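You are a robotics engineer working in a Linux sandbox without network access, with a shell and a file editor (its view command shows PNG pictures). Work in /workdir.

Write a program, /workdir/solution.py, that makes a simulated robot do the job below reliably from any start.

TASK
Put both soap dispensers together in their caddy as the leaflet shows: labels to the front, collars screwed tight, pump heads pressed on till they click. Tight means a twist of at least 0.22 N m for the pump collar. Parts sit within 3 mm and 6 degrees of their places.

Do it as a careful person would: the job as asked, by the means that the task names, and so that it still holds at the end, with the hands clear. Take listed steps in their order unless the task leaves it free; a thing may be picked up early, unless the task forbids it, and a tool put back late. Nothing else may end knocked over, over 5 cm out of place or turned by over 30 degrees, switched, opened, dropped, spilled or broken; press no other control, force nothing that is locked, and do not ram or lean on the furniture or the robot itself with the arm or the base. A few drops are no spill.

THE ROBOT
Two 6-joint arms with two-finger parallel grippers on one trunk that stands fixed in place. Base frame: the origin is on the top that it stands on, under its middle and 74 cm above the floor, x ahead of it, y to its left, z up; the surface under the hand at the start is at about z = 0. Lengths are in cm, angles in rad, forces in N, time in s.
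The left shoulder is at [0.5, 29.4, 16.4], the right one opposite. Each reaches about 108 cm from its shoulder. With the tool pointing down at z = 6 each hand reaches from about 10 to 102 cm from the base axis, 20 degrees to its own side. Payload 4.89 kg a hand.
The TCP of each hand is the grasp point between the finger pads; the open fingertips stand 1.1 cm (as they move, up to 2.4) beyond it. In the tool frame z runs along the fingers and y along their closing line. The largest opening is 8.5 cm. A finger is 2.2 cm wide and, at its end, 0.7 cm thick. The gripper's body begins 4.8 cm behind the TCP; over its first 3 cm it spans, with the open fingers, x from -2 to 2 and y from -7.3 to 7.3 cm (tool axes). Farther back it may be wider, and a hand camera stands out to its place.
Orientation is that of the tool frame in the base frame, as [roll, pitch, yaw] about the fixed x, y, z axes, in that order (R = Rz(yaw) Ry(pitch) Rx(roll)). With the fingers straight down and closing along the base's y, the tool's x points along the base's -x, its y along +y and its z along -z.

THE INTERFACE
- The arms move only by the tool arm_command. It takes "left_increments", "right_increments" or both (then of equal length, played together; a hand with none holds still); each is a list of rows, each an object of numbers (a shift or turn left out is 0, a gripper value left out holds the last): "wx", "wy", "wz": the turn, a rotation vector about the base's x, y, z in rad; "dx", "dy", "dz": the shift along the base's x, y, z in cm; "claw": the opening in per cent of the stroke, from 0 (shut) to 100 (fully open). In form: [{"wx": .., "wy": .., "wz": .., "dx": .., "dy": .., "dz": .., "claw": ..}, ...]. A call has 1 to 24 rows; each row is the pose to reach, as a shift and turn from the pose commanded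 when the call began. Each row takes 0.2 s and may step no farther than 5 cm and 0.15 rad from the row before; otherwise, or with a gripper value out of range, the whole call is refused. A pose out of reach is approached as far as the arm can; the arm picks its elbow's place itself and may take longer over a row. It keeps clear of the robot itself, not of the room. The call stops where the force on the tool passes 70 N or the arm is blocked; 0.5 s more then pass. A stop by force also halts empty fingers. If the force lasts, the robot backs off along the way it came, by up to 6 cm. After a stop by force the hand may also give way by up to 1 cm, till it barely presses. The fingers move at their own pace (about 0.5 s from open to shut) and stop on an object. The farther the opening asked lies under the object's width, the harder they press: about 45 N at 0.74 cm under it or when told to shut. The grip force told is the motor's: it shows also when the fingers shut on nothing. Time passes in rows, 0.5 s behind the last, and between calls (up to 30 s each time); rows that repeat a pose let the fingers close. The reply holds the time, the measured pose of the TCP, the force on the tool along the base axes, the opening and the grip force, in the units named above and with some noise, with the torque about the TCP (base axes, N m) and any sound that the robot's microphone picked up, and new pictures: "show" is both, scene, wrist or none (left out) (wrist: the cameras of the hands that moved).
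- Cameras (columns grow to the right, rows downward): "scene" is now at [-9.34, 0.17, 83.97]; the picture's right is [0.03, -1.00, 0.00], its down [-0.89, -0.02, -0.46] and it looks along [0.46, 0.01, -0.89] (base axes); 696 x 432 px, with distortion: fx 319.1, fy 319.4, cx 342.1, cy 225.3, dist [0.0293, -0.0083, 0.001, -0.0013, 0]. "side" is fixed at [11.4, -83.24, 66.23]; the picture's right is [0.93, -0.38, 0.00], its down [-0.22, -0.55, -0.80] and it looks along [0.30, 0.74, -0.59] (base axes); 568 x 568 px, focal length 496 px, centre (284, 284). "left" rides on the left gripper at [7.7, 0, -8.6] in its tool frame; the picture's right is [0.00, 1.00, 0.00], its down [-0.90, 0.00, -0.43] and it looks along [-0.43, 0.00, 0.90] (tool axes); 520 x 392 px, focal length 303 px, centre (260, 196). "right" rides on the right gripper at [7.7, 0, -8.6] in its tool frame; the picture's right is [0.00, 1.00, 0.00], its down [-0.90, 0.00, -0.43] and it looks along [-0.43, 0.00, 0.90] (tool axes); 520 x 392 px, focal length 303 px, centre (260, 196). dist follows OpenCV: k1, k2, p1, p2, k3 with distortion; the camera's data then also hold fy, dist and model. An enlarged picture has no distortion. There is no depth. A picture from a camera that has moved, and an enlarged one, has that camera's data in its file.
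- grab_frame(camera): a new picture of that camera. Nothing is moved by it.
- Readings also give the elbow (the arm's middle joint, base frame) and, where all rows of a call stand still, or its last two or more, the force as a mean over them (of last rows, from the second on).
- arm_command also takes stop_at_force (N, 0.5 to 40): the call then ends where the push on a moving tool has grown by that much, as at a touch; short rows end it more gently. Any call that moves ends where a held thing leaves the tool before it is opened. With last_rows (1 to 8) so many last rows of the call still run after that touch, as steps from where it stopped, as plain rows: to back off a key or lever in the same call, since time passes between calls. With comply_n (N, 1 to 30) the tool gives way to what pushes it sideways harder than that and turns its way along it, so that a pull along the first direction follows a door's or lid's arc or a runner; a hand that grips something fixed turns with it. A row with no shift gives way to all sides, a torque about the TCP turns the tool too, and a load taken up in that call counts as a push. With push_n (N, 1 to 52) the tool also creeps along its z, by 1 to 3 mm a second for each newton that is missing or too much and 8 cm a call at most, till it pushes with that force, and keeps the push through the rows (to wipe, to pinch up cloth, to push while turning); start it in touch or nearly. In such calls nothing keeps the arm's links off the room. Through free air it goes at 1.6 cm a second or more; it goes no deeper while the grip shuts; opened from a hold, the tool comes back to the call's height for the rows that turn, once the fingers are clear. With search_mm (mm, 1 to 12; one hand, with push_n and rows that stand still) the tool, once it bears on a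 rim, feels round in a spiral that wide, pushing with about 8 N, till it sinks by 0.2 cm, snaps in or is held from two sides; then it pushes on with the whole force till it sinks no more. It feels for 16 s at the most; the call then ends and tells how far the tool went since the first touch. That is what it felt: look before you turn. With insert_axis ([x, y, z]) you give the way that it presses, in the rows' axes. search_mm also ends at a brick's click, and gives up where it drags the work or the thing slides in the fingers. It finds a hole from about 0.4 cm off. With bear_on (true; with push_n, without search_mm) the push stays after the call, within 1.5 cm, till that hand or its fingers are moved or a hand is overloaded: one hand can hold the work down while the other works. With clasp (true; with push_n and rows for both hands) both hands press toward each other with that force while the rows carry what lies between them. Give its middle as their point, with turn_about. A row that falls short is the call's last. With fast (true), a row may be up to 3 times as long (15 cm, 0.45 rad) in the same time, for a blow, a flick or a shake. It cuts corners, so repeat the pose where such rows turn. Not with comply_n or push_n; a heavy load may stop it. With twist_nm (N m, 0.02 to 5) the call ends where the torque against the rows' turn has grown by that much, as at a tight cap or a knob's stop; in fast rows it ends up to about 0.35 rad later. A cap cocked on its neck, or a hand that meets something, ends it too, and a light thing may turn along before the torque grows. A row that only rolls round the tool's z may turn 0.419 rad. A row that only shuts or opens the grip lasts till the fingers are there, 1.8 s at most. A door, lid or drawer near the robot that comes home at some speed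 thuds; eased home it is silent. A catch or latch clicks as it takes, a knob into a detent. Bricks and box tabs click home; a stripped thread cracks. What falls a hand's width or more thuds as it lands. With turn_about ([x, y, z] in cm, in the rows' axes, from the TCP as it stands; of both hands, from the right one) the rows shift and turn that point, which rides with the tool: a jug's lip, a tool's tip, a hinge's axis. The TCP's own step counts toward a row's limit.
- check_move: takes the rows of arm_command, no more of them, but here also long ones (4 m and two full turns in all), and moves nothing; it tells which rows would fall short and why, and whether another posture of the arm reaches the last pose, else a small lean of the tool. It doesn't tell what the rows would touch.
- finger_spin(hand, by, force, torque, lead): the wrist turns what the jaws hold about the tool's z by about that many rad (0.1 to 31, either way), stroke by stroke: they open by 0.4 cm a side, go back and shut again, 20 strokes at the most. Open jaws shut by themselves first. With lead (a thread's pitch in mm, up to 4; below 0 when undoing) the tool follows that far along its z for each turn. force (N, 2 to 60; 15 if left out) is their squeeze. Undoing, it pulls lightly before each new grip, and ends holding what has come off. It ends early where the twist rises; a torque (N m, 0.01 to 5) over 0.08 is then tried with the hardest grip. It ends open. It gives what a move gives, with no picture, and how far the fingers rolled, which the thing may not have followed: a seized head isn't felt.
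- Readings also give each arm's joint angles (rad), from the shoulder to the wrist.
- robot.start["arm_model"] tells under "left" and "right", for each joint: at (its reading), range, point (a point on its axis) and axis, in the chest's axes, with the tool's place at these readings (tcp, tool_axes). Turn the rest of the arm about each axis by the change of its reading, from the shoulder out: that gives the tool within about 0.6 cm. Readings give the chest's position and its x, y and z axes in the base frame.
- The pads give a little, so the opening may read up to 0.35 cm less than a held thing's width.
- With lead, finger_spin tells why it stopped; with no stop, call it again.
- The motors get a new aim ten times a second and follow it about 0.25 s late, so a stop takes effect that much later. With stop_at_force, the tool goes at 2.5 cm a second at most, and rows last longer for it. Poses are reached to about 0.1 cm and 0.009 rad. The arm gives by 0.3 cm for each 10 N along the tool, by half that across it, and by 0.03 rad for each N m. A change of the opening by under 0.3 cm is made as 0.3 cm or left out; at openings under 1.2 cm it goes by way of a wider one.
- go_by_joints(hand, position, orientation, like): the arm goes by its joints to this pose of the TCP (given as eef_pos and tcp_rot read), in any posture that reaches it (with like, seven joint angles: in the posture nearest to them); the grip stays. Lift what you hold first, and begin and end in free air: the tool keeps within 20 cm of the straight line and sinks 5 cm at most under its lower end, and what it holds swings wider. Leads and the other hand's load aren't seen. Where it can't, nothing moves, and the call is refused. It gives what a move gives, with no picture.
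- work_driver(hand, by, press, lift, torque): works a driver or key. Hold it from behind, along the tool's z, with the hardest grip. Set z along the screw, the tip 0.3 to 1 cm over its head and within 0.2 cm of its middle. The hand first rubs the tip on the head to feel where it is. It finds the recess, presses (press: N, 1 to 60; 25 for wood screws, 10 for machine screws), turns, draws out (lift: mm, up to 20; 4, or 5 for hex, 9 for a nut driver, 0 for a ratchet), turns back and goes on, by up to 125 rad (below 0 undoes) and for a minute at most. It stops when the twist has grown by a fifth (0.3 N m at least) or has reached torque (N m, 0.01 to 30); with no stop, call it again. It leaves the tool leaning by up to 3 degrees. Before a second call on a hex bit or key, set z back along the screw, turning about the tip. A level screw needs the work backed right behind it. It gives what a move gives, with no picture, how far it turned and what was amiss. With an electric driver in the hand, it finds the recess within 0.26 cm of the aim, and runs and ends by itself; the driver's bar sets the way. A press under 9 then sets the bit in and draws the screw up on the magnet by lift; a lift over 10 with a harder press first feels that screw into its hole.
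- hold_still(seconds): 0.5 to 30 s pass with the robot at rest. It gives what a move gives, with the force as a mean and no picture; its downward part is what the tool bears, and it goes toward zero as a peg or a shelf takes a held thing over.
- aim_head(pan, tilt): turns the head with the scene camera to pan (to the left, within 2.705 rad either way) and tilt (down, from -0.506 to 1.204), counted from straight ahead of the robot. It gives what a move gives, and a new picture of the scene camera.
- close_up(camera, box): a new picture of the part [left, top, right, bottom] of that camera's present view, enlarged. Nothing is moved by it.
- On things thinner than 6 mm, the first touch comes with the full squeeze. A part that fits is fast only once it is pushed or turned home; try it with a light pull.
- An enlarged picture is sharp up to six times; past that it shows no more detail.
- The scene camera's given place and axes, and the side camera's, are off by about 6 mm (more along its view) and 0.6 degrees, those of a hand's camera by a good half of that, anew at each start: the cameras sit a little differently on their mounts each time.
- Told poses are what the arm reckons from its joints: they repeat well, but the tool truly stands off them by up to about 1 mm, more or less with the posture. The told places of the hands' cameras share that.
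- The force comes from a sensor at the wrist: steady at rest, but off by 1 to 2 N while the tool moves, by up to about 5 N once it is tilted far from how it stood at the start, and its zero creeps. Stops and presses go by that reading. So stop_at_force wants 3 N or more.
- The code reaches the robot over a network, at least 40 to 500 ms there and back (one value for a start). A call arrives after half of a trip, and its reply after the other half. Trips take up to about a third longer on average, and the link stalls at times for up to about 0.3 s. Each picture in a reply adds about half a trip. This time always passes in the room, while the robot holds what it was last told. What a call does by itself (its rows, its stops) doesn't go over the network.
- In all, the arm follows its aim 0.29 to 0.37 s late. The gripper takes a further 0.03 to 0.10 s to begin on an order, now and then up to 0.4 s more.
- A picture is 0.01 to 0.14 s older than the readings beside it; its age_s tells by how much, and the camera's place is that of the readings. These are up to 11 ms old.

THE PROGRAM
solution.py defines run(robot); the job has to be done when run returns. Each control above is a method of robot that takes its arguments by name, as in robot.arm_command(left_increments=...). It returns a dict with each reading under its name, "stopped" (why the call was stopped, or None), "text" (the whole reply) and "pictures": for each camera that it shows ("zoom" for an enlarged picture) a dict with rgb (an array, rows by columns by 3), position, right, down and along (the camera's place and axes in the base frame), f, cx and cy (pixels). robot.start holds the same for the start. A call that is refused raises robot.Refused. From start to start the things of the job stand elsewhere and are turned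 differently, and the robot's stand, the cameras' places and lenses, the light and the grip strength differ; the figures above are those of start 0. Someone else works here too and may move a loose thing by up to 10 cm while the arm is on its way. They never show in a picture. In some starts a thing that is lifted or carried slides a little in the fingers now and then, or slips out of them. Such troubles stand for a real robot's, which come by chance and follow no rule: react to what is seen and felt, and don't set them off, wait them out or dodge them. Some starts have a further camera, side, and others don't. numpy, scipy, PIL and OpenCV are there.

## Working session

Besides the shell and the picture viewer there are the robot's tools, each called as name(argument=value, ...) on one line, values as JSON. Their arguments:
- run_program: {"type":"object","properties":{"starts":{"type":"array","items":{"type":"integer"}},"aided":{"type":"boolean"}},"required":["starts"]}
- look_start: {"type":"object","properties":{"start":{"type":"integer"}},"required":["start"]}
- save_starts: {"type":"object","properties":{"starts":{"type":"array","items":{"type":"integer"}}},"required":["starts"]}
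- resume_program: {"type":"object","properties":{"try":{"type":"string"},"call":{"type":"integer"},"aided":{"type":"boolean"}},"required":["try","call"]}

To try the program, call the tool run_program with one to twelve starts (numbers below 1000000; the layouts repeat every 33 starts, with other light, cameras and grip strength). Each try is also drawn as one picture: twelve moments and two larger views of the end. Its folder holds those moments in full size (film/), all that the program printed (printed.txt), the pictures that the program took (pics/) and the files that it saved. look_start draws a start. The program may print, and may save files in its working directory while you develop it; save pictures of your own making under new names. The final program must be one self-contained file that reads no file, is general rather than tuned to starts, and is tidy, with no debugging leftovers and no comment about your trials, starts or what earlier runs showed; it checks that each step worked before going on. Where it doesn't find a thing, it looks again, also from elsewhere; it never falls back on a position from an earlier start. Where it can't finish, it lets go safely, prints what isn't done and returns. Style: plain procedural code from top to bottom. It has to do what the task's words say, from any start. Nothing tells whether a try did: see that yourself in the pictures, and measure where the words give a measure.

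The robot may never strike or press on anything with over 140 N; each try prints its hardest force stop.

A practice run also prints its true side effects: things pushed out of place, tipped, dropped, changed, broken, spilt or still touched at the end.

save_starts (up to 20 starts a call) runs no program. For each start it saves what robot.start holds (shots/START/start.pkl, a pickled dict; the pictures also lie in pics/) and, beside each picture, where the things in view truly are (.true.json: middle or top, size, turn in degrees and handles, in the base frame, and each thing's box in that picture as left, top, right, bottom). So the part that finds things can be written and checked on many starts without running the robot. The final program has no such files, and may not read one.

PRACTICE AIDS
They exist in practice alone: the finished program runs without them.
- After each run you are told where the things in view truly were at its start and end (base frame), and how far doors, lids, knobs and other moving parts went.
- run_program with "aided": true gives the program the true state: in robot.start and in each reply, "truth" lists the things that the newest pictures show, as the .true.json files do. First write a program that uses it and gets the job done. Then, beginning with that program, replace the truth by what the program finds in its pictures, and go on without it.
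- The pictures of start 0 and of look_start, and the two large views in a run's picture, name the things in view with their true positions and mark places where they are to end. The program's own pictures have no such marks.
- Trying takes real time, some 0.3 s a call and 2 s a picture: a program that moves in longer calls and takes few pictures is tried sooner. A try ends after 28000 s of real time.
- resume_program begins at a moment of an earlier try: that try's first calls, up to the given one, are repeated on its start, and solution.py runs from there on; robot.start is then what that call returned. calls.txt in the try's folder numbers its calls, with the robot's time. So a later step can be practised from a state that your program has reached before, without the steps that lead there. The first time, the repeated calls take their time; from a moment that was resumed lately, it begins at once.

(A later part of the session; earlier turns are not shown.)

```bash
cd /workdir && cat src/c_find.py src/d_arms.py
```

```text
# ---------------------------------------------------------------- finding things

FREE = (1, 1, 1, 0.3, 0.3, 0.3)
TIPPING = (1, 1, 0.003, 0.04, 0.04, 0.1)
LEVEL = (1, 1, 0.003, 0.0005, 0.0005, 0.3)
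BOARDS = ('bottle board', 'pump board')
FIXTURES = {'caddy': ((18, 48), (-25, 35), 50), 'pump board': ((22, 48), (-42, 12), 20), 'bottle board': ((22, 48), (10, 56), 25),
            'leaflet': ((44, 70), (-20, 32), 20), 'basket': ((24, 48), (-70, -26), 12)}


def of_kind(*kinds):
    return [thing for thing in S.things if thing.kind in kinds]


def all_but(*things):
    return [other for other in S.things if not any(other is thing for thing in things)]


def sights_of(thing, views, reach=0.5):
    return sights(middle_of(thing), thing.shape.radius + reach, views, all_but(thing))


def depth_in(thing, points):
    """The points' distances from the thing, at the least; below 0 inside it."""
    local = apply(inverse(thing.pose), points)
    return np.min([(local @ planes[:, :3].T + planes[:, 3]).max(1) for planes in thing.shape.planes], axis=0)


def ground_under(place):
    """The height of what a thing at that place would lie on."""
    for caddy, y in itertools.product(of_kind('caddy'), POCKETS.values()):
        if np.abs(apply(inverse(caddy.pose), place)[:2] - (0, y)).max() < 2.2:
            return CADDY_FLOOR
    for kinds, top in ((['caddy'], CADDY_TOP), (BOARDS, BOARD_TOP)):
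        if any(depth_in(thing, [(*place[:2], top - 0.5)])[0] < 0 for thing in of_kind(*kinds)):
            return top
    return 0.0


def resting(shape, turn, place, ground, seen_in=()):
    """The pose with that turn and its lowest point on the ground. Its core is over the place, or in line with it as it is seen."""
    pose = turn.copy()
    pose[:3, 3] = 0
    pose[2, 3] = ground - apply(pose, shape.corners)[:, 2].min()
    ray, offset = sum([unit(eye_pose(view)[:3, 3] - place) for view, _ in seen_in], 0.01 * Z), place - apply(pose, shape.core)
    pose[:2, 3] = (offset - ray / ray[2] * offset[2])[:2]
    return pose


def find_fixture(kind, views, others):
    """Searches the bench for a piece of furniture that faces the robot."""
    shape, (x_range, y_range, yaw_reach) = SHAPES[kind], FIXTURES[kind]
    centre = np.array([np.mean(x_range), np.mean(y_range), 0])
    places = grid(np.arange(*x_range), np.arange(*y_range), [0])
    for other in others:
        places = places[depth_in(other, places + 0.5 * Z) > np.abs(shape.corners[:, :2]).max(0).min() - 3]
    shifts = places - centre
    masks, found = [cover(view, []) for view in views], []
    for yaw in 180 + spread(yaw_reach, 70 / shape.radius):
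        pose = frame(centre) @ turned(Z, yaw)
        edge = outline(shape, pose, centre + (-20, 0, 200), [], 60)
        total, weight = 0, 15
        for view, mask in zip(views, masks):
            pixels, value = support(shape, pose, shifts, view, edge, 0.6)
            shown = sample(mask, pixels)
            total, weight = total + (value * shown).sum(1), weight + shown.sum(1)
        found.append(((total / weight).max(), frame(shifts[(total / weight).argmax()]) @ pose))
    things = [make_thing(kind, pose) for _, pose in sorted(found, key=lambda entry: -entry[0])[:3]]
    return max(things, key=lambda thing: fit(thing, sights(middle_of(thing), shape.radius, views, others), LEVEL, 0.8))


def blobs(kind, views, count):
    """The places where the kind's colour stands out most from its surroundings on nearly all sides."""
    shape, step = SHAPES[kind], 0.3
    xs, ys = np.arange(2, 72, step), np.arange(-62, 74, step)
    size, heights = (2.0, (2.7, 5.7)) if kind in POCKETS else (min(0.45 * shape.radius, 0.8), np.add((0.3, 1.3), 0.5 * min(shape.core[2], 2)))
    around = np.round(ring(0, 3.5 * size / step, sides=8)[:, :2]).astype(int)
    masks = [cover(view, [thing for thing in S.things if thing.kind not in (*BOARDS, 'walls')]) for view in views]
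    found = []
    for z in heights:
        cells = grid(xs, ys, [z]).reshape(len(xs), len(ys), 3)
        total = weight = 0
        for view, mask in zip(views, masks):
            pixels = project(view, cells)
            seen = sample(mask, pixels)
            share = cv2.GaussianBlur(seen, (0, 0), size / step) + 1e-6
            value = cv2.GaussianBlur(sample(view.colour, pixels) * seen[..., None], (0, 0), size / step) @ shape.tint / share[..., None]
            known = np.where(share[..., None] > 0.3, value, -9)
            contrasts = np.sort([(value - np.roll(known, offset, (0, 1))).max(2) for offset in around], axis=0)
            share *= seen * (contrasts[3] < 5)
            total, weight = total + share * contrasts[min(int(shape.radius / 1.4), 3)], weight + share
        response = total / (weight + 0.3)
        peaks = (response == cv2.dilate(response, np.ones((int(3 * size / step) | 1,) * 2))) & (response > 0.05)
        found += zip(response[peaks], cells[peaks])
    places = []
    for _, place in sorted(found, key=lambda entry: -entry[0]):
        if all(np.hypot(*(place - other)[:2]) > 2 * size for other in places):
            places.append(place)
    return places[:count]


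def attitudes(kind, tilt):
    """Turns in which a thing of that kind may lie at that tilt."""
    if tilt in (0, 180):
        spins = range(0, 90, 15) if kind in POCKETS else range(0, 360, 15) if kind == 'head' else [0]
        return [turned(Z, spin) @ turned(Y, tilt) for spin in spins]
    rolls = (0, 45) if kind in POCKETS and tilt < 90 else (90, 270) if (kind, tilt) == ('head', 90) else [0]
    headings = range(0, 360, 10 if kind == 'insert' else 30 if tilt < 50 and kind != 'head' else 18)
    return [turned(Z, heading) @ turned(Y, tilt) @ turned(Z, roll) for heading in headings for roll in rolls]


def is_sunk(thing, ground):
    """Whether some of the thing that lies on that ground would be inside a piece of furniture."""
    furniture = [other for other in of_kind(*FIXTURES, 'arm base', 'mast') if (other.kind, ground) != ('caddy', CADDY_FLOOR)]
    return any(depth_in(other, apply(thing.pose, thing.shape.corners)).min() < -0.35 for other in furniture)


def settle(thing, seen_in, reach):
    """Fits the thing freely. A pose close to that in which it rests on the ground is the likelier, most of all if it lies flat."""
    fit(thing, seen_in, FREE, reach)
    if not seen_in or lowest_of(thing) > 5:
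        return thing.score
    is_bottle, middle = thing.kind in POCKETS, core_of(thing)
    faces = (-Z, X, -X, Y, -Y) if is_bottle else (-Z, Z)
    down = min((thing.pose[:3, :3] @ face for face in faces), key=lambda normal: normal[2])
    is_flat = angle_between(down, -Z) < (6 if is_bottle else 25)
    turns = [(frame(turn=aligning(down, -Z)) @ thing.pose, LEVEL, 1.0)] * bool(is_flat)
    turns += [] if is_bottle else [(thing.pose, TIPPING, 0.7 if is_flat or thing.kind == 'sleeve' else 0.9)]
    is_hanging = thing.kind == 'insert' and is_flat
    places = middle + grid((-0.4, 0.4), (-0.4, 0.4), [0]) * (1 if is_flat else 1 + thing.shape.radius)
    grounds = (RACK_PLACES[0][2], 2.3) if is_hanging else set(map(ground_under, places))
    thing.score *= 0.88 if is_bottle else 0.5
    for (turn, give, trust), ground in itertools.product(turns, grounds):
        rival = make_thing(thing.kind, resting(thing.shape, turn, middle, ground, seen_in))
        if abs(core_of(rival) - middle)[2] < 2 and trust * fit(rival, seen_in, give, 0.5 * reach) > thing.score:
            if is_hanging or not is_sunk(rival, ground):
                thing.pose, thing.score = rival.pose, trust * rival.score
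    return thing.score


def identify(kind, place, views, tilts, reach, others, ground=None):
    """The thing of that kind near the place that suits the views best."""
    shape, ground = SHAPES[kind], ground or ground_under(place)
    step = min(0.7, 0.2 * shape.radius)
    shifts = grid(spread(reach, step), spread(reach, step), [0])
    seen_in = sights(np.r_[place[:2], ground + shape.middle[2]], shape.radius + reach, views, others)
    guesses = [likeliest(shape, [resting(shape, turn, place, ground, seen_in) for turn in attitudes(kind, tilt)], shifts, seen_in, step / 2)
               for tilt in tilts]
    best = max(score for score, _ in guesses)
    things = [make_thing(kind, pose) for score, pose in guesses if score >= best - 0.25 * abs(best)]
    return max(things, key=lambda thing: settle(thing, seen_in, 0.7 * step))


TILTS = {'amber bottle': (0, 18, 40, 62, 90), 'green bottle': (0, 18, 40, 62, 90), 'seal': (0, 45, 135, 180),
         'collar': (0, 30, 90, 180), 'sleeve': (0, 90), 'head': (0, 25, 90, 180), 'insert': (90,)}


def find_parts(kind, views, count):
    """What may be parts of that kind, the clearest first. Tipped poses are tried where upright ones don't make up the count."""
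    reach = 3.0 if kind in POCKETS else 0.35 * SHAPES[kind].radius + 0.3
    racked = [make_thing(kind, board.pose @ frame(place)) for board in of_kind('pump board') for place in RACK_PLACES if kind == 'insert']
    racked = [insert for insert in racked if fit(insert, sights_of(insert, views), LEVEL, 0.2) > 0.14]
    if len(racked) >= count:
        return sorted(racked, key=lambda thing: -thing.score)
    places = blobs(kind, views, 2 if kind in POCKETS else 7)
    found = [identify(kind, place, views, TILTS[kind][:None if kind in POCKETS else 1], reach, S.things) for place in places]
    for i in np.argsort([-thing.score for thing in found]):
        if sum(thing.score > 0.3 for thing in found) < count and found[i].score < 0.3 and kind not in POCKETS:
            found[i] = identify(kind, places[i], views, TILTS[kind], reach, S.things)
    return sorted(racked + found, key=lambda thing: -thing.score)


def label_signs(bottle, views):
    """For the bottle's front, left, back and right: above 0 where the label shows, below 0 where the side is seen bare, else 0."""
    signs = np.zeros(4)
    for side in range(4):
        label = make_thing('label', bottle.pose @ turned(Z, 90 * side))
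        points = apply(label.pose, grid([2.7], spread(1.75, 0.9), 6 + spread(1.75, 0.9)))
        shifts = grid([0], spread(0.2, 0.1), spread(0.2, 0.1)) @ label.pose[:3, :3].T
        for view, screens in sights(middle_of(label), label.shape.radius, views, all_but(bottle)):
            eye = eye_pose(view)[:3, 3]
            slant = unit(eye - middle_of(label)) @ label.pose[:3, 0]
            shown = np.mean(in_picture(view, project(view, points)) & ~screened(points, eye, screens).any(1))
            if slant > 0.25 and shown > 0.6:
                score = rate(label.shape, label.pose, shifts, [(view, screens)], 0.05).max()
                signs[side] += (score - 0.33) * slant * pixels_per_cm(view, middle_of(label))
    return signs


# ---------------------------------------------------------------- the arms and the room they need
# The robot is taken as balls: rows of x, y, z and radius.

TURNING = [0, 1, 3, 4, 5, 6]
DOWNWARD = turned(Y, 180)
SNUG, ROOMY = 0.08, 2.0
SHY = 1.0                               # the robot keeps at least so far from itself


def tool_pose(hand):
    return frame(S.reply[hand + '_eef_pos'], Rotation.from_euler('xyz', S.reply[hand + '_tcp_rot']).as_rotvec())


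def joints_of(hand):
    return np.array(S.reply[hand + '_joint angles'])[TURNING]


def gap_of(hand):
    return S.reply[hand + '_finger_gap']


def other_hand(hand):
    return HANDS[hand == 'left']


def beads(start, end, radius):
    count = int(np.linalg.norm(np.subtract(end, start)) / radius) + 2
    return np.c_[np.linspace(start, end, count), np.full(count, radius)]


def make_arm(hand):
    start, model = S.robot.start, S.robot.start['arm_model'][hand]
    chest = frame_from_axes(start['chest position'], start['chest axes'])
    tool = chest @ frame_from_axes(model['tcp'], model['tool_axes'])
    points, axes = apply(chest, np.array(model['point'])[TURNING]), unit(np.array(model['axis'])[TURNING] @ chest[:3, :3].T)
    twists = np.zeros((6, 4, 4))
    twists[:, :3, :3], twists[:, :3, 3] = np.cross(np.eye(3), axes[:, None]), np.cross(points, axes)
    base, shoulder, elbow, wrist, knee, heel = points
    side, corner = unit(shoulder - base), knee + axes[4] * (axes[4] @ (heel - knee))
    parts = [beads(base + 4 * side, shoulder + 2 * side, 6.3),
             np.r_[beads(shoulder, elbow + 13 * side, 5.5), beads(elbow + 2 * side, elbow + 14 * side, 5.8)],
             np.r_[beads(elbow, wrist, 4.3), beads(elbow, elbow + 6 * unit(wrist - elbow), 6.0)],
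             beads(wrist - 2.5 * side, knee, 4.8),
             np.r_[beads(knee, corner, 4.6), beads(corner - 2 * tool[:3, 2], corner + 2 * tool[:3, 2], 4.6)]]
    limits = np.array(model['range'])[TURNING] + (0.1, -0.1)
    limits[2], limits[4] = limits[2] + (0.17, 0.06), (0.4, np.pi - 0.4)
    return SimpleNamespace(at=np.array(model['at'])[TURNING], limits=limits, points=points, axes=axes, twists=twists, tool=tool,
                           balls=np.vstack(parts), link=np.repeat(range(5), [len(part) for part in parts]), barred=[])


def link_poses(arm, joints):
    """For each posture, how each link has moved from the model's posture."""
    turn = (np.atleast_2d(joints) - arm.at).T[..., None, None]
    twists = arm.twists[:, None]
    steps = np.eye(4) + np.sin(turn) * twists + (1 - np.cos(turn)) * (twists @ twists)
    return np.stack(list(itertools.accumulate(steps, np.matmul)), 1)


def carried_by(poses, points):
    return (poses[..., :3, :3] @ points[..., :3, None])[..., 0] + poses[..., :3, 3]


def postures(hand, poses):
    """Joint angles for each of the tool poses, elbow up as at the start, and whether they reach it."""
    arm = S.arms[hand]
    joints = np.tile(arm.at, (len(poses), 1))
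    for _ in range(30):
        links = link_poses(arm, joints)
        tools = links[:, 5] @ arm.tool
        turn = Rotation.from_matrix(poses[:, :3, :3] @ tools[:, :3, :3].swapaxes(1, 2)).as_rotvec()
        error = np.c_[poses[:, :3, 3] - tools[:, :3, 3], 20 * turn]
        if np.abs(error).max() < 0.005:
            break
        axes = (links[..., :3, :3] @ arm.axes[..., None])[..., 0]
        J = np.dstack([np.cross(axes, tools[:, None, :3, 3] - carried_by(links, arm.points)), 20 * axes])
        step = np.linalg.solve(J @ J.swapaxes(1, 2) + 0.5 * np.eye(6), J @ error[..., None])[..., 0]
        joints += step / np.maximum(1, 2.5 * np.abs(step).max(1, keepdims=True))
        joints[:, :5] = joints[:, :5].clip(*arm.limits[:5].T)
    joints[:, 5] = (joints[:, 5] + np.pi) % (2 * np.pi) - np.pi
    return joints, (np.abs(error).max(1) < 0.05) & (np.abs(joints[:, 5]) < arm.limits[5, 1])


@functools.lru_cache(None)
def gripper_balls(gap):
    tip, y = fingertip(gap), gap / 2
    finger = [beads((x, y + 0.35, tip - 0.35), (x, y + 0.35, tip - 3.4), 0.35)[::2] for x in (-0.75, -0.25, 0.25, 0.75)]
    finger += [beads((x, y + 0.95, tip - 0.95), (x, y + 0.95, tip - 3.4), 0.4)[::2] for x in (-0.4, 0.4)]
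    finger += [beads((x, y + 1.3, tip - 4.8), (x, y + 2.2, tip - 4.8), 1.15) for x in (-0.8, 0.8)]
    finger += [beads((x, y + 2.4, tip - 5.8), (x, 5.1 + 0.11 * gap, -7.7 - 0.1 * gap), 1.35) for x in (-0.7, 0.7)]
    finger = np.vstack(finger)
    palm = [beads((x, -2.2, -5.5), (x, 2.2, -5.5), 0.8)[::2] for x in (-1.3, 0, 1.3)] + [beads((0, -2.2, -8), (0, 2.2, -8), 2.5)]
    body = [beads((0, 0, -12.5), (0, 0, -21), 4.1), np.c_[grid((-4.2, 5.2), [0], (-9.8, -11.4)), np.full(4, 1.9)],
            np.c_[grid((7.7, 9.1), (-0.5, 0.5), (-9.5, -11)), np.full(8, 1.7)]]
    return np.vstack([finger, finger * (1, -1, 1, 1), *palm, *body])


def is_holding(hand):
    return bool(S.held) and S.held.hand == hand


def tool_balls(hand, gap):
    """The gripper and what it holds, in the tool frame. Fingers that hold a part open by 1.2 cm at the most."""
    if not is_holding(hand):
        return gripper_balls(round(gap, 1))
    points = apply(S.held.grip, S.held.shape.point[::len(S.held.shape.point) // 70 + 1])
    return np.r_[gripper_balls(round(min(gap, S.held.gap + 1.2), 1)), np.c_[points, np.zeros(len(points))]]


def room_among(things, centres, radii, reach=ROOMY + 1):
    """How far each ball is from the nearest of the things, up to the reach."""
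    shape = centres.shape[:-1]
    centres, radii = centres.reshape(-1, 3), np.broadcast_to(radii, shape).ravel()
    room = np.full(len(centres), reach)
    for thing in things:
        corners = apply(thing.pose, thing.shape.corners)
        outside = np.maximum(corners.min(0) - centres, centres - corners.max(0)).clip(0)
        distance = np.sqrt(np.einsum('ij,ij->i', outside, outside))
        near = np.flatnonzero(distance - radii < reach)
        if len(near):
            depth = depth_in(thing, centres[near])
            room[near] = np.minimum(room[near], np.where(distance[near] > 0, np.maximum(depth, distance[near]), depth) - radii[near])
    return room.reshape(shape)


def room_between(centres, radii, other_centres, other_radii):
    squares = ((centres ** 2).sum(-1)[..., None] + (other_centres ** 2).sum(-1)[..., None, :]
               - 2 * centres @ other_centres.swapaxes(-1, -2))
    return (np.sqrt(squares.clip(0)) - other_radii).min(-1) - radii


def tool_room(poses, gap, things, floor=0):
    """For each tool pose, how far the gripper is from the things and the floor."""
    balls = gripper_balls(round(gap, 1))
    centres = carried_by(poses[:, None], balls)
    return np.minimum(room_among(things, centres, balls[:, 3]), centres[..., 2] - balls[:, 3] - floor).min(1)


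def body_of(hand, poses, joints, gap):
    """The arm's and the tool's balls: their centres for each tool pose, their radii and their links."""
    arm, balls = S.arms[hand], tool_balls(hand, gap)
    centres = np.hstack([carried_by(link_poses(arm, joints)[:, arm.link], arm.balls), carried_by(poses[:, None], balls)])
    return centres, np.r_[arm.balls[:, 3], balls[:, 3]], np.r_[arm.link, np.full(len(balls), 5)]


def room_at(hand, poses, joints, gap, things, other_pose=None):
    """For each tool pose: the room of each ball of that arm from the rest of the robot, then from the things and the bench top."""
    centres, radii, link = body_of(hand, poses, joints, gap)
    outer = np.minimum(room_among([thing for thing in things if thing.kind != 'arm base'], centres, radii), centres[..., 2] - radii)
    inner = np.full(outer.shape, ROOMY + 1)
    inner[:, link > 1] = room_among(of_kind('arm base'), centres[:, link > 1], radii[link > 1] + SHY)
    for far, near in ((link > 2, link < 2), (link == 5, link == 2)):
        inner[:, far] = np.minimum(inner[:, far], room_between(centres[:, far], radii[far] + SHY, centres[:, near], radii[near]))
    if other_pose is not None:
        other = other_hand(hand)
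        other_centres, other_radii, _ = body_of(other, other_pose[None], postures(other, other_pose[None])[0], gap_of(other))
        inner = np.minimum(inner, room_between(centres, radii + SHY, other_centres[0], other_radii.clip(5)))
    return np.hstack([inner, outer])


def effort(hand, poses, gap, things):
    """For each tool pose, how far, cramped and awkward it is for that arm; infinite where it can't be taken."""
    poses = np.reshape(poses, (-1, 4, 4))
    cost = np.full(len(poses), np.inf)
    joints, reached = postures(hand, poses)
    if reached.any():
        poses, joints, arm = poses[reached], joints[reached], S.arms[hand]
        room = room_at(hand, poses, joints, gap, things)
        way = np.abs(joints - joints_of(hand)) @ (0.6, 0.2, 0.2, 0.2, 0.2, 0.15)
        cramped = 2 * (ROOMY - room[:, :-len(tool_balls(hand, gap))].min(1)).clip(0)
        awkward = (np.abs(joints[:, [0, 4, 5]] - (0, np.pi / 2, 0)) - (0.7, 0.6, 2.2)).clip(0) @ (4, 2, 2)
        barred = [any(np.abs(posture - other).max() < width for other, width in arm.barred) for posture in joints]
        cost[reached] = np.where((room.min(1) <= SNUG) | barred, np.inf, way + cramped + awkward)
    return cost


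def straight(start, goal, step=4.4, angle=0.135):
    """Poses along the straight way, no farther apart than that."""
    shift, turn = goal[:3, 3] - start[:3, 3], turn_of(goal @ inverse(start))
    count = int(max(np.linalg.norm(shift) / step, np.linalg.norm(turn) / angle)) + 1
    return [nudged(start, shift * k / count, turn * k / count, start[:3, 3]) for k in range(1, count + 1)]


def swing(hand, start, goal):
    """Poses along the way on which the joints turn evenly from one posture to the other."""
    arm = S.arms[hand]
    fine = link_poses(arm, np.linspace(start, goal, 300))[:, 5] @ arm.tool
    shifts = np.linalg.norm(np.diff(fine[:, :3, 3], axis=0), axis=1)
    turns = Rotation.from_matrix(fine[1:, :3, :3] @ fine[:-1, :3, :3].swapaxes(1, 2)).magnitude()
    run = np.cumsum(np.maximum(shifts / 4.1, turns / 0.125))
    count = int(run[-1]) + 1
    return list(fine[1:][np.searchsorted(run, np.arange(1, count + 1) / count * run[-1] - 1e-9)])


def raised(pose, balls, level, way=Z):
    """The pose, moved that way if need be till the balls are above the level."""
    return frame(way / max(way[2], 0.5) * max(0, level - (apply(pose, balls[:, :3])[:, 2] - balls[:, 3]).min())) @ pose


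def route(hand, goal, gap, other_pose):
    """Tool poses that lead to the goal clear of everything, with the other hand at that pose: up, across and down.
    A narrow way is taken only if there is no roomy one. None if there is no way."""
    start, balls, things = tool_pose(hand), tool_balls(hand, gap), all_but(S.held)
    middle = frame((38, 22 if hand == 'left' else -22, 38)) @ DOWNWARD
    levels = ([0] if gap_between(start, goal) < 5 else []) + [19, 27, 35, 10]
    courses = [(level, []) for level in levels] + [(level, [middle]) for level in (19, 30, 0)]
    ways = [(Z, Z)] + ([(-start[:3, 2], -goal[:3, 2])] if max(start[2, 2], goal[2, 2]) > -0.99 else [])
    narrow, narrowest = None, 0.6
    for (level, via), (leaving, coming) in itertools.product(courses, ways):
        stations = np.array([raised(start, balls, level, leaving), *via, raised(goal, balls, level, coming)])
        joints = postures(hand, stations)[0]
        poses = [start] + (straight(start, stations[0]) if gap_between(start, stations[0]) > 0.1 else [])
        for here, there in zip(joints, joints[1:]):
            poses += swing(hand, here, there)
        poses = np.array(poses + straight(poses[-1], goal))
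        joints, reached = postures(hand, poses)
        room = room_at(hand, poses, joints, gap, things, other_pose)
        if room[-1].min() <= 0:
            break
        least = room[room < np.minimum(room[0], room[-1]) - 0.3].min(initial=ROOMY)
        if reached[3:].all() and np.abs(np.diff(joints, axis=0)).max() < 0.8:
            if least > ROOMY - 0.3:
                return list(poses[1:])
            if least > narrowest:
                narrow, narrowest = list(poses[1:]), least
    return narrow
```

```bash
cd /workdir && cat src/e_moves.py src/f_survey.py
```

```text
# ---------------------------------------------------------------- moving and looking

WIDEST = 8.5
GIVE = 0.03                             # of the arm along the tool, in cm for each newton


class Setback(Exception):
    """A step didn't work."""


def note(reply):
    """Takes in the robot's reply, and notices when the held part is gone."""
    S.reply = reply
    part = S.held
    if part:
        part.clicked |= 'heard: snap' in reply['text']
        part.pose = tool_pose(part.hand) @ part.grip
        if gap_of(part.hand) < part.gap - 0.25:
            S.held, S.things, S.outdated = None, all_but(part), True
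            raise Setback(f'the {part.kind} slipped out of the fingers')


def rows_to(hand, poses, gap):
    """The rows that lead from the present pose through the poses, as an argument for the robot."""
    now, turn, rows = tool_pose(hand), np.zeros(3), []
    for pose in poses:
        short = turn_of(pose @ inverse(now))
        turn = min((short, short - 2 * np.pi * unit(short)), key=lambda way: np.linalg.norm(way - turn))
        rows.append(dict(zip(('dx', 'dy', 'dz', 'wx', 'wy', 'wz'), np.r_[(pose - now)[:3, 3], turn].tolist())))
    if gap is not None:
        rows[0]['claw'] = gap / WIDEST * 100
    return {hand + '_increments': rows}


def play(hand, poses, gap=None, **options):
    """Leads the tool through the poses. False if it was stopped."""
    for first in range(0, len(poses), 20):
        if not is_near(tool_pose(hand), poses[first], 4.95, 0.149):
            return False
        note(S.robot.arm_command(**rows_to(hand, poses[first:first + 20], gap), **options))
        if S.reply['stopped']:
            return False
    return True


def set_gap(hand, gap):
    play(hand, [tool_pose(hand)], max(gap, 0))


def glide(hand, goal, step=4.4):
    """Goes straight through free air."""
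    if not play(hand, straight(tool_pose(hand), goal, step)) or gap_between(tool_pose(hand), goal) > 0.7:
        raise Setback(f'the {hand} arm was held up')


def rise(hand, height):
    glide(hand, frame(height * Z) @ tool_pose(hand), 2.5)


def feel(hand, start, goal, force, step):
    """Goes from the start, where the tool nearly is, toward the goal, till the push has grown by the force."""
    return play(hand, [start, *straight(start, goal, step)], stop_at_force=force)


def bar(hand, pose, width):
    """Rules out the postures within so many rad of the one for that pose."""
    S.arms[hand].barred.append((postures(hand, pose[None])[0][0], width))


def follow(hand, goal, gap, beyond=()):
    """Takes the tool to the goal and the empty fingers to the gap. False if there is no clear way there and on to the poses beyond."""
    poses, claw = route(hand, goal, gap, tool_pose(other_hand(hand))), None if is_holding(hand) else gap
    if poses is None:
        return False
    S.verdict = S.robot.check_move(**rows_to(hand, [*poses[::-(len(poses) // 21 + 1)][::-1], *beyond], claw))['text']
    if 'fall short' in S.verdict:
        return False
    if not play(hand, poses, claw) or gap_between(tool_pose(hand), goal) > 1:
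        bar(hand, goal, 0.3 if S.reply['stopped'] else 0.1)
        raise Setback(f'the {hand} arm was held up on its way')
    return True


def parkings(hand):
    """Poses that keep the hand out of the way: aside, or high up with the shoulder turned back. The one that it has comes first."""
    side, base = 1 if hand == 'left' else -1, frame((*S.arms[hand].points[0, :2], 0))
    poses = [frame((x, side * y, z)) @ DOWNWARD for x, y, z in ((40, 46, 42), (41, 28, 54))]
    poses += [base @ turned(Z, -side * bearing) @ frame((42, -13 * side, 94)) @ turned(Y, 95) for bearing in (30, 50, 68)]
    return sorted(poses, key=lambda pose: gap_between(tool_pose(hand), pose) > 1.5)


def park(hand, poses):
    return any(gap_between(tool_pose(hand), pose) < 1.5 or follow(hand, pose, WIDEST) for pose in poses)


def travel(hand, goal, gap=WIDEST, beyond=()):
    """Takes the tool to the goal, with the other hand parked where it leaves room. False if there is no clear way."""
    other, last, S.verdict = other_hand(hand), np.array([goal, *beyond][-1:]), ''
    joints = postures(hand, last)[0]
    for pose in parkings(other):
        if room_at(hand, last, joints, gap, [], pose).min() > 0 and route(hand, goal, gap, pose) and park(other, [pose]):
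            if follow(hand, goal, gap, beyond):
                S.busy = hand
                return True
            if 'fall short' in S.verdict and 'the other arm' not in S.verdict:
                break
    if 'fall short' in S.verdict:
        bar(hand, last[0], 0.1)
    return False


def reach_one(hands, poses, penalties=0, beyond=None):
    """Takes one of the hands to the handiest of the poses, and gives that hand and the pose's index.
    beyond: for each pose, one that the tool is to go on to."""
    costs = np.array([effort(hand, poses, WIDEST, all_but(S.held)) + penalties + 0.5 * (hand != S.busy) for hand in hands])
    for which, index in zip(*np.unravel_index(np.argsort(costs, None)[:12], costs.shape)):
        if np.isfinite(costs[which, index]) and travel(hands[which], poses[index], beyond=() if beyond is None else [beyond[index]]):
            return hands[which], index
    raise Setback('no clear way was found')


def camera_at(hand, eye, target, down):
    """The tool pose that has the camera at the eye, looking at the target with the picture's down toward that side."""
    along = unit(np.subtract(target, eye))
    right = unit(np.cross(down, along))
    return frame_from_axes(eye, [right, np.cross(along, right), along]) @ inverse(S.mount[hand])


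def look(hand, point=None, size=None):
    """A view from the hand's camera: all of it, or so many cm round the point, enlarged."""
    if point is None:
        return make_view(hand, S.robot.grab_frame(camera=hand)['pictures'][hand], gap_of(hand))
    lens = S.robot.start['pictures'][hand]
    whole = np.array(lens['rgb'].shape[1::-1])
    local = apply(inverse(tool_pose(hand) @ S.mount[hand] @ S.correction[hand]), point)
    half = whole / 2 * np.clip(size * lens['f'] / local[2] / whole[1], 0.2, 1)
    centre = (local[:2] / local[2] * lens['f'] + (lens['cx'], lens['cy'])).clip(half, whole - half)
    box = [int(round(bound)) for bound in (*(centre - half), *(centre + half))]
    return make_view(hand, S.robot.close_up(camera=hand, box=box)['pictures']['zoom'], gap_of(hand))


# ---------------------------------------------------------------- surveying the bench

LOOKOUTS = {'left': [((48, 22), (34, 42)), ((31, 15), (25, 30)), ((38, 4), (36, 6)), ((42, 46), (42, 48))],
            'right': [((32, -12), (32, -12)), ((42, -27), (39, -27)), ((42, -44), (42, -44))]}
FURTHER_LOOKOUTS = {'left': [((26, 8), (14, 14)), ((36, 52), (20, 58)), ((56, 36), (58, 40))],
                    'right': [((26, -14), (14, -16)), ((52, -34), (56, -34))]}
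NEAREST_BOARD = (31, -30, 0)            # the walls are reckoned from the pump board; from here till it is found
STOCK = {'green bottle': 1, 'amber bottle': 1, 'insert': 2, 'head': 2, 'collar': 2, 'seal': 2, 'sleeve': 2}


def is_fitted(thing):
    return any(thing is part for part in fitted_parts())


def loose(*kinds):
    return [thing for thing in of_kind(*kinds) if not is_fitted(thing) and thing is not S.held]


def overview(hand):
    """Wide views of the hand's side of the bench; with each further search they are more, and from other places."""
    views = []
    offset = 4 * min(S.searches, 1) * np.array([np.cos(2.4 * S.searches), np.sin(2.4 * S.searches)])
    for eye, target in LOOKOUTS[hand] + (FURTHER_LOOKOUTS[hand] if S.fruitless else []):
        pose = camera_at(hand, (*(eye + offset), 46), (*target, 0), X)
        if np.isfinite(effort(hand, pose, WIDEST, all_but(S.held))[0]) and travel(hand, pose):
            views.append(look(hand))
    return views


def fitted_parts():
    return [part for stack in S.stacks.values() for part in stack.values()]


def move_caddy(pose):
    """What is fitted in the caddy moves with it."""
    caddy = of_kind('caddy')[0]
    for part in fitted_parts():
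        part.pose = pose @ inverse(caddy.pose) @ part.pose
    caddy.pose = pose


def place_fixture(kind, views):
    """Finds a piece of furniture, or finds it again. True if it shows."""
    known = next(iter(of_kind(kind)), None)
    others, found = all_but(known, *of_kind('unknown')), []
    if known:
        found.append(make_thing(kind, known.pose))
        seen_in = sights(middle_of(known), known.shape.radius + 1.5, views, others)
        fit(found[0], seen_in, LEVEL, 0.2)
        refit(found[0], seen_in, (1.5, 1.5, 0), LEVEL)
    if not known or found[0].score < 0.25:
        found.append(find_fixture(kind, views, [thing for thing in others if not is_fitted(thing)]))
    best = max(found, key=lambda thing: thing.score)
    if not known and (best.score > 0.2 or kind == 'basket'):
        S.things.append(best)
    elif best.score > 0.2:
        if kind == 'caddy':
            move_caddy(best.pose)
        known.pose = best.pose
    return best.score > 0.2


def calibrate(hand):
    """Measures the hand camera's place on the caddy, seen from above at several wrist angles."""
    for caddy in of_kind('caddy'):
        above, views = frame(caddy.pose[:3, 3]), []
        for y, z, yaw in ((0, 32, 0), (-9 if hand == 'right' or above[1, 3] > 6 else 9, 26, 0), (0, 22, 0), (0, 22, 90), (0, 22, -90)):
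            if travel(hand, above @ frame((0, y, z)) @ turned(Z, yaw) @ DOWNWARD):
                views.append(look(hand, middle_of(caddy), 20))
        others = all_but(caddy, *of_kind('unknown'))
        scores = fit_mount(hand, caddy, sights(middle_of(caddy), 11, views, others)) if len(views) > 3 else [0]
        if min(scores) > max(0.25, 0.7 * max(scores)):
            S.calibrated.add(hand)
        else:
            S.correction[hand] = np.eye(4)


def survey():
    """Looks over the whole bench and finds the furniture and the loose parts anew."""
    S.things = all_but(*[part for part in loose(*STOCK) if not is_aloft(part.shape, part.pose)], *of_kind('unknown'))
    if not of_kind('leaflet') or (len(of_kind(*POCKETS)) < 2 and not S.fruitless):
        S.things.append(make_thing('unknown', np.eye(4)))
    views = overview('right')
    if not of_kind('pump board') and place_fixture('pump board', views):
        of_kind('walls')[0].pose = frame(of_kind('pump board')[0].pose[:3, 3])
    views += overview('left')
    for hand in HANDS:
        if hand not in S.calibrated and place_fixture('caddy', views):
            calibrate(hand)
    for kind in FIXTURES:
        place_fixture(kind, views)
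    S.searches += 1
    if len(S.calibrated) < 2 or not of_kind('leaflet') or not of_kind('pump board'):
        S.fruitless = True
        raise Setback('the caddy, the pump board or the leaflet was not found')
    S.things, S.spares, S.views, S.outdated = all_but(*of_kind('unknown')), [], views, False
    for kind, total in STOCK.items():
        count = total - len(of_kind(kind))
        found = [thing for thing in find_parts(kind, views, count) if thing.score > 0.13] if count else []
        S.things += found[:count]
        S.spares += found[count:count + 2]


def next_part(kind, near):
    """The loose part of that kind to go for: one that lies at the given place, or else the one that was seen best."""
    for _ in range(4):
        spares = [thing for thing in S.spares if thing.kind == kind]
        if spares and not loose(kind):
            S.things.append(spares[0])
            S.spares = [thing for thing in S.spares if thing is not spares[0]]
        if loose(kind) and not S.outdated:
            S.fruitless = False
            return max(loose(kind), key=lambda part: part.score - 0.2 * len(part.tried) + (gap_between(part.pose, near) < 4))
        survey()
        S.fruitless = True
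    raise Setback(f'no {kind} was found')
```

```bash
cd /workdir && cat src/g_handle.py
```

```text
# ---------------------------------------------------------------- picking up and setting down

def holding(width, height, bite, squeeze, spins, lean):
    """width: between the pads. height: where they pinch the part. bite: how far the fingertips reach past that.
    squeeze: how far under the width they are told to close. spins: the angles about its axis at which it can be held.
    lean: how far the tool may lean from that axis when the part is put on its seat."""
    return SimpleNamespace(width=width, height=height, bite=bite, squeeze=squeeze, spins=spins, lean=lean)


ALL_ROUND, SQUARE = range(0, 360, 15), range(0, 360, 90)
HOLDS = {'amber bottle': holding(5.4, 7.0, 1.5, 1.0, SQUARE, 30), 'green bottle': holding(5.4, 7.0, 1.5, 1.0, SQUARE, 30),
         'seal': holding(2.78, 0.71, 0.45, 0.55, ALL_ROUND, 15), 'insert': holding(0.77, 11.8, 1.25, 0.77, ALL_ROUND, 75),
         'collar': holding(3.5, 1.0, 0.7, 0.7, ALL_ROUND, 15), 'sleeve': holding(1.5, 0.6, 0.35, 0.6, ALL_ROUND, 15),
         'head': holding(2.6, 1.6, 0.75, 1.0, (0, 180, 25, -25, 155, 205), 15)}


def recognise(part, views):
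    """Finds the part's pose in close views. If it isn't there, it is struck off."""
    lowest, believed = lowest_of(part), part.score > 0.25
    settle(part, sights_of(part, views), 0.3)
    if part.score < 0.4 or tilt_of(part.pose) > 1:
        reach = 3.5 if part.kind in POCKETS else 1.2
        rival = identify(part.kind, core_of(part), views, TILTS[part.kind], reach, all_but(part), lowest if lowest > 5 else None)
        if rival.score > part.score + 0.05:
            part.pose, part.score = rival.pose, rival.score
    if part.score < 0.22:
        S.things = all_but(part)
        S.outdated |= believed
        raise Setback(f'the {part.kind} is not where it was seen')


def face_label(bottle, views):
    """Turns the bottle's frame so that its front is the side most likely to bear the label. True if that side is certain."""
    signs = label_signs(bottle, views)
    bottle.pose = bottle.pose @ turned(Z, 90 * np.argmax(signs + (0.1, 0, 0, 0)))
    return signs.max() > 0.8 or np.sort(signs)[-2] < -0.8


def inspect(part):
    """Looks at the part from two sides for its pose, and at a bottle from a third if its label is still in doubt."""
    views, is_bottle = [], part.kind in POCKETS
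    ways = [turned(Z, heading)[:3, :3] @ turned(Y, slope)[:3, 2] for heading in range(0, 360, 30) for slope in (25, 40)]
    for count in (1, 2, 3):
        middle, radius = middle_of(part), part.shape.radius
        sides = np.flatnonzero(np.abs(label_signs(part, S.views + views)) < 0.8) if is_bottle else []
        gains = [sum(way @ (part.pose @ turned(Z, 90 * side))[:3, 0] > 0.35 for side in sides)
                 + min([angle_between(way, eye_pose(view)[:3, 3] - middle) for view in views] + [45]) / 10 for way in ways]
        poses = [camera_at('left', middle + (20 + 2 * radius) * way, middle, down) for way in ways for down in (X, Y, -Y, -X)]
        hand, _ = reach_one(HANDS, poses, penalties=-np.repeat(gains, 4))
        views.append(look(hand, middle, 2.5 * radius + 5))
        if count > 1:
            recognise(part, views)
            if not is_bottle or face_label(part, views):
                break
    return views


def grips_on(part, leans):
    """Tool poses that hold the part, each with its lean from the part's axis and how far the pads are off their best place."""
    hold, pose, grips = HOLDS[part.kind], part.pose, []
    if hold.spins is ALL_ROUND and 1 < tilt_of(pose) < 179:
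        pose = pose @ turned(Z, np.degrees(np.arctan2(pose[2, 1], pose[2, 0])))
    tip, pinch = fingertip(hold.width), apply(pose, hold.height * Z)
    for spin, lean in itertools.product(hold.spins, leans):
        tool = pose @ frame(hold.height * Z) @ turned(Z, spin) @ turned(Y, lean) @ DOWNWARD @ frame((hold.bite - tip) * Z)
        shifts = [0 * Z]
        if lean and part.kind not in POCKETS:
            shifts += [lift * unit(Z - tool[2, 1] * tool[:3, 1]) for lift in (0.2, 0.4, 0.6)]
        elif part.kind in ('seal', 'sleeve'):
            shifts += [aside * tool[:3, 0] for aside in (-0.55, 0.55)]
        elif part.kind in POCKETS and abs(lean) > 60:
            shifts += [-lower * pose[:3, 2] for lower in (2.4, 4.8)]
        for shift in shifts if tool[2, 2] < -0.35 else []:
            x, _, z = apply(inverse(frame(shift) @ tool), pinch)
            if part.kind in POCKETS or (z < tip - 0.15 and abs(x) + z < tip + 0.45):
                grips.append((frame(shift) @ tool, lean, np.linalg.norm(shift) / (3 if part.kind in POCKETS else 1)))
    return grips


def plan_grasps(part, seat, leans):
    """Ways to take the part at those leans from its axis. Along its axis alone, they have to suit its seat too."""
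    hold, others, plans = HOLDS[part.kind], all_but(part), []
    grips = grips_on(part, leans)
    for play_room in () if not grips else (2.0, 1.0) if part.kind in POCKETS else (1.4, 0.7):
        gap, (tools, lean, off) = hold.width + play_room, map(np.array, zip(*grips))
        free = (tool_room(tools, gap, S.things) > SNUG) & (tool_room(tools, hold.width, others) > SNUG)
        tools, lean, off = tools[free], lean[free], off[free]
        if not free.any():
            continue
        hovers = tools @ frame(-(9 if part.kind in POCKETS else 6) * Z)
        crowded = 2 * (1.2 - tool_room(frame(Z) @ tools, gap, others)).clip(0) + 6 * (0.3 - tool_room(tools, gap, others)).clip(0)
        slope = np.degrees(np.arccos(-tools[:, 2, 2].clip(-1, 1)))
        cost = crowded + 2 * off - play_room + (slope / 30) ** 2 + (lean / 30) ** 2
        detour = 7 - 1.5 * tool_room(inverse(part.pose) @ tools, gap, []).clip(-3, 0)
        for tried in part.tried:
            cost += 3 * (np.abs(tools[:, :3, 1] @ tried[:3, 1]) > 0.9)
        for hand in HANDS:
            total = cost + (effort(hand, tools, gap, others) + effort(hand, hovers, gap, S.things)) / 2 + 0.5 * (hand != S.busy)
            onward = np.where(np.abs(lean) <= hold.lean, 0, np.inf)
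            if hold.spins is not ALL_ROUND:
                onward += effort(hand, seat @ inverse(part.pose) @ tools, hold.width + 1.5, all_but(part, *of_kind('caddy'))) / 2
            total += np.minimum(onward, detour) if len(leans) > 1 else onward
            plans += [SimpleNamespace(cost=total[i], hand=hand, tool=tools[i], hover=hovers[i], gap=gap, direct=np.isfinite(onward[i]),
                                      at_hand=is_near(tool_pose(hand), hovers[i], 3, 0.4)) for i in np.flatnonzero(np.isfinite(total))]
    return plans


def hover_over(part, seat, choices, loyalty):
    """Takes a hand over the part for the best grip that it can get to. Choices of leans that give none are struck off.
    loyalty: how much worse a grip may be over which a hand stands already."""
    while choices:
        tried = []
        for plan in sorted(plan_grasps(part, seat, choices[0]), key=lambda plan: plan.cost - loyalty * plan.at_hand):
            if len(tried) < 20 and not any(plan.hand == other.hand and is_near(plan.tool, other.tool, 9, 0.4) for other in tried):
                if travel(plan.hand, plan.hover, plan.gap, [plan.tool]):
                    return plan
                tried.append(plan)
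        choices.pop(0)
    part.tried.append(np.eye(4))
    raise Setback(f'the {part.kind} cannot be reached')


def take_hold(hand, part):
    """Closes the fingers on the part and checks that they have it."""
    hold = HOLDS[part.kind]
    set_gap(hand, hold.width - hold.squeeze)
    if abs(gap_of(hand) - hold.width + 0.1) > 0.3:
        raise Setback(f'the fingers missed the {part.kind}')
    part.hand, part.gap, part.grip = hand, gap_of(hand), inverse(tool_pose(hand)) @ part.pose
    S.held = part


def grasp(part, seat):
    """Looks closely and takes hold of the part; it is held direct if that grip will do for putting it on its seat."""
    views = inspect(part) if part.kind in POCKETS or tilt_of(part.pose) > 1 or part.tried else []
    choices = [[0], range(-135, 136, 15)]
    for count in range(4):
        plan = hover_over(part, seat, choices, 1.5 * count ** 2)
        if count and plan.at_hand:
            break
        views.append(look(plan.hand, middle_of(part), 2 * part.shape.radius + 3.5))
        if score_of(part, sights_of(part, views[-1:])) < 0.12:
            views = views[-1:]
        recognise(part, views)
        if part.kind in POCKETS:
            face_label(part, views)
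    else:
        raise Setback(f'the pose of the {part.kind} stays unclear')
    part.tried.append(plan.tool)
    feel(plan.hand, plan.hover, plan.tool, 8, 0.5)
    if gap_between(tool_pose(plan.hand), plan.tool) > 0.25:
        raise Setback(f'the fingers met something on their way to the {part.kind}')
    take_hold(plan.hand, part)
    part.tried, part.direct = [], plan.direct


def lift(part):
    """Lifts the part off its peg or out of its rack, then draws back the way that the hand came."""
    upright = tilt_of(part.pose) < 10
    rise(part.hand, 13 if upright and part.kind == 'insert' else 3.2 if upright and part.kind in POCKETS else 1)
    glide(part.hand, tool_pose(part.hand) @ frame(-4 * Z), 2.5)


def check_grip():
    """Looks at the held part: it may have slid or turned between the pads."""
    part, hand = S.held, S.held.hand
    view = look(hand, middle_of(part), 2 * part.shape.radius + 3)
    tool, slide = view.fingers.pose, min(2.5, part.shape.radius)
    give = np.array([0.02 if part.kind in POCKETS else 0.08, 0.05, 0.05, 0.001, 0.004, 0.03 if part.kind == 'head' else 0.001])
    part.pose = tool @ part.grip
    seen_in = sights_of(part, [view], slide)
    fit(part, seen_in, give, 0.1, tool[:3, :3])
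    refit(part, seen_in, (0, 0, slide), give * (1, 1, 3, 1, 1, 1), tool[:3, :3])
    refit(part, seen_in, (slide / 2, 0, slide), (0.5, 0.05, 0.5, 0.002, 0.1, give[5]), tool[:3, :3])
    part.grip = inverse(tool) @ part.pose
    part.pose = tool_pose(hand) @ part.grip


def let_go(hand):
    S.held = None
    set_gap(hand, min(gap_of(hand) + 1.2, WIDEST))


def free_spots(count):
    """Open places on the bare bench top, handy to both arms and to the caddy."""
    spots = grid(np.arange(18, 50, 3), np.arange(-30, 46, 3), [0.5])
    room = room_among(all_but(S.held), spots, 0, 8.0)
    from_bases = np.min([np.hypot(*(spots - arm.points[0]).T[:2]) for arm in S.arms.values()], axis=0)
    cost = np.hypot(*(spots - middle_of(of_kind('caddy')[0])).T[:2]) / 10 - room + (36 - from_bases).clip(0)
    best = [i for i in np.argsort(cost) if room[i] > 0.6 * S.held.shape.radius + 1.5]
    return spots[best[:count]] - 0.5 * Z


def set_down():
    """Puts the held part on a free place, as near to upright as the hand can turn it.
    A bottle that wouldn't stand is laid flat, so that it can be taken from the side of its neck."""
    part, hand = S.held, S.held.hand
    check_grip()
    axis, others = part.grip[:3, 2], all_but(part)
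    upright = np.degrees(np.arctan2(axis[0], -axis[2]))
    tilts = {max(0, abs(upright) - lean) for lean in (90, 75, 60, 45)}
    if part.kind in (*POCKETS, 'insert'):
        tilts = {90 if tilt > 10 or part.kind == 'insert' else tilt for tilt in tilts}
    places = list(itertools.product(enumerate(free_spots(14)), range(0, 360, 30)))
    goals, costs = [], []
    for tilt in tilts:
        turns = [turned(Z, heading) @ turned(Y, upright - np.copysign(tilt, upright)) @ DOWNWARD for _, heading in places]
        poses = np.array([resting(part.shape, turn @ part.grip, spot, 0) for turn, ((_, spot), _) in zip(turns, places)]) @ inverse(part.grip)
        short = max(0, 0.2 - tool_room(poses[:1], part.gap, [])[0])
        poses = frame((short + 0.3) * Z) @ poses
        cost = tilt / 5 + 20 * short + np.array([rank / 4 for (rank, _), _ in places])
        cost += (effort(hand, poses, WIDEST, others) + effort(hand, poses @ frame(-6 * Z), WIDEST, others)) / 2
        if tilt == 90:
            regrips = poses @ turned(Y, np.copysign(40, upright) - upright) @ frame(-4 * Z)
            cost += np.min([effort(hand, regrips @ turned(Z, spin), WIDEST, others) for spin in (0, 180)], axis=0).clip(0, 30)
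        goals, costs = [*goals, *poses], [*costs, *cost]
    _, index = reach_one([hand], frame(3 * Z) @ goals, penalties=np.array(costs), beyond=goals)
    feel(hand, frame(3 * Z) @ goals[index], frame(-0.4 * Z) @ goals[index], 4, 0.25)
    let_go(hand)
    glide(hand, tool_pose(hand) @ frame(-6 * Z), 2.5)
```

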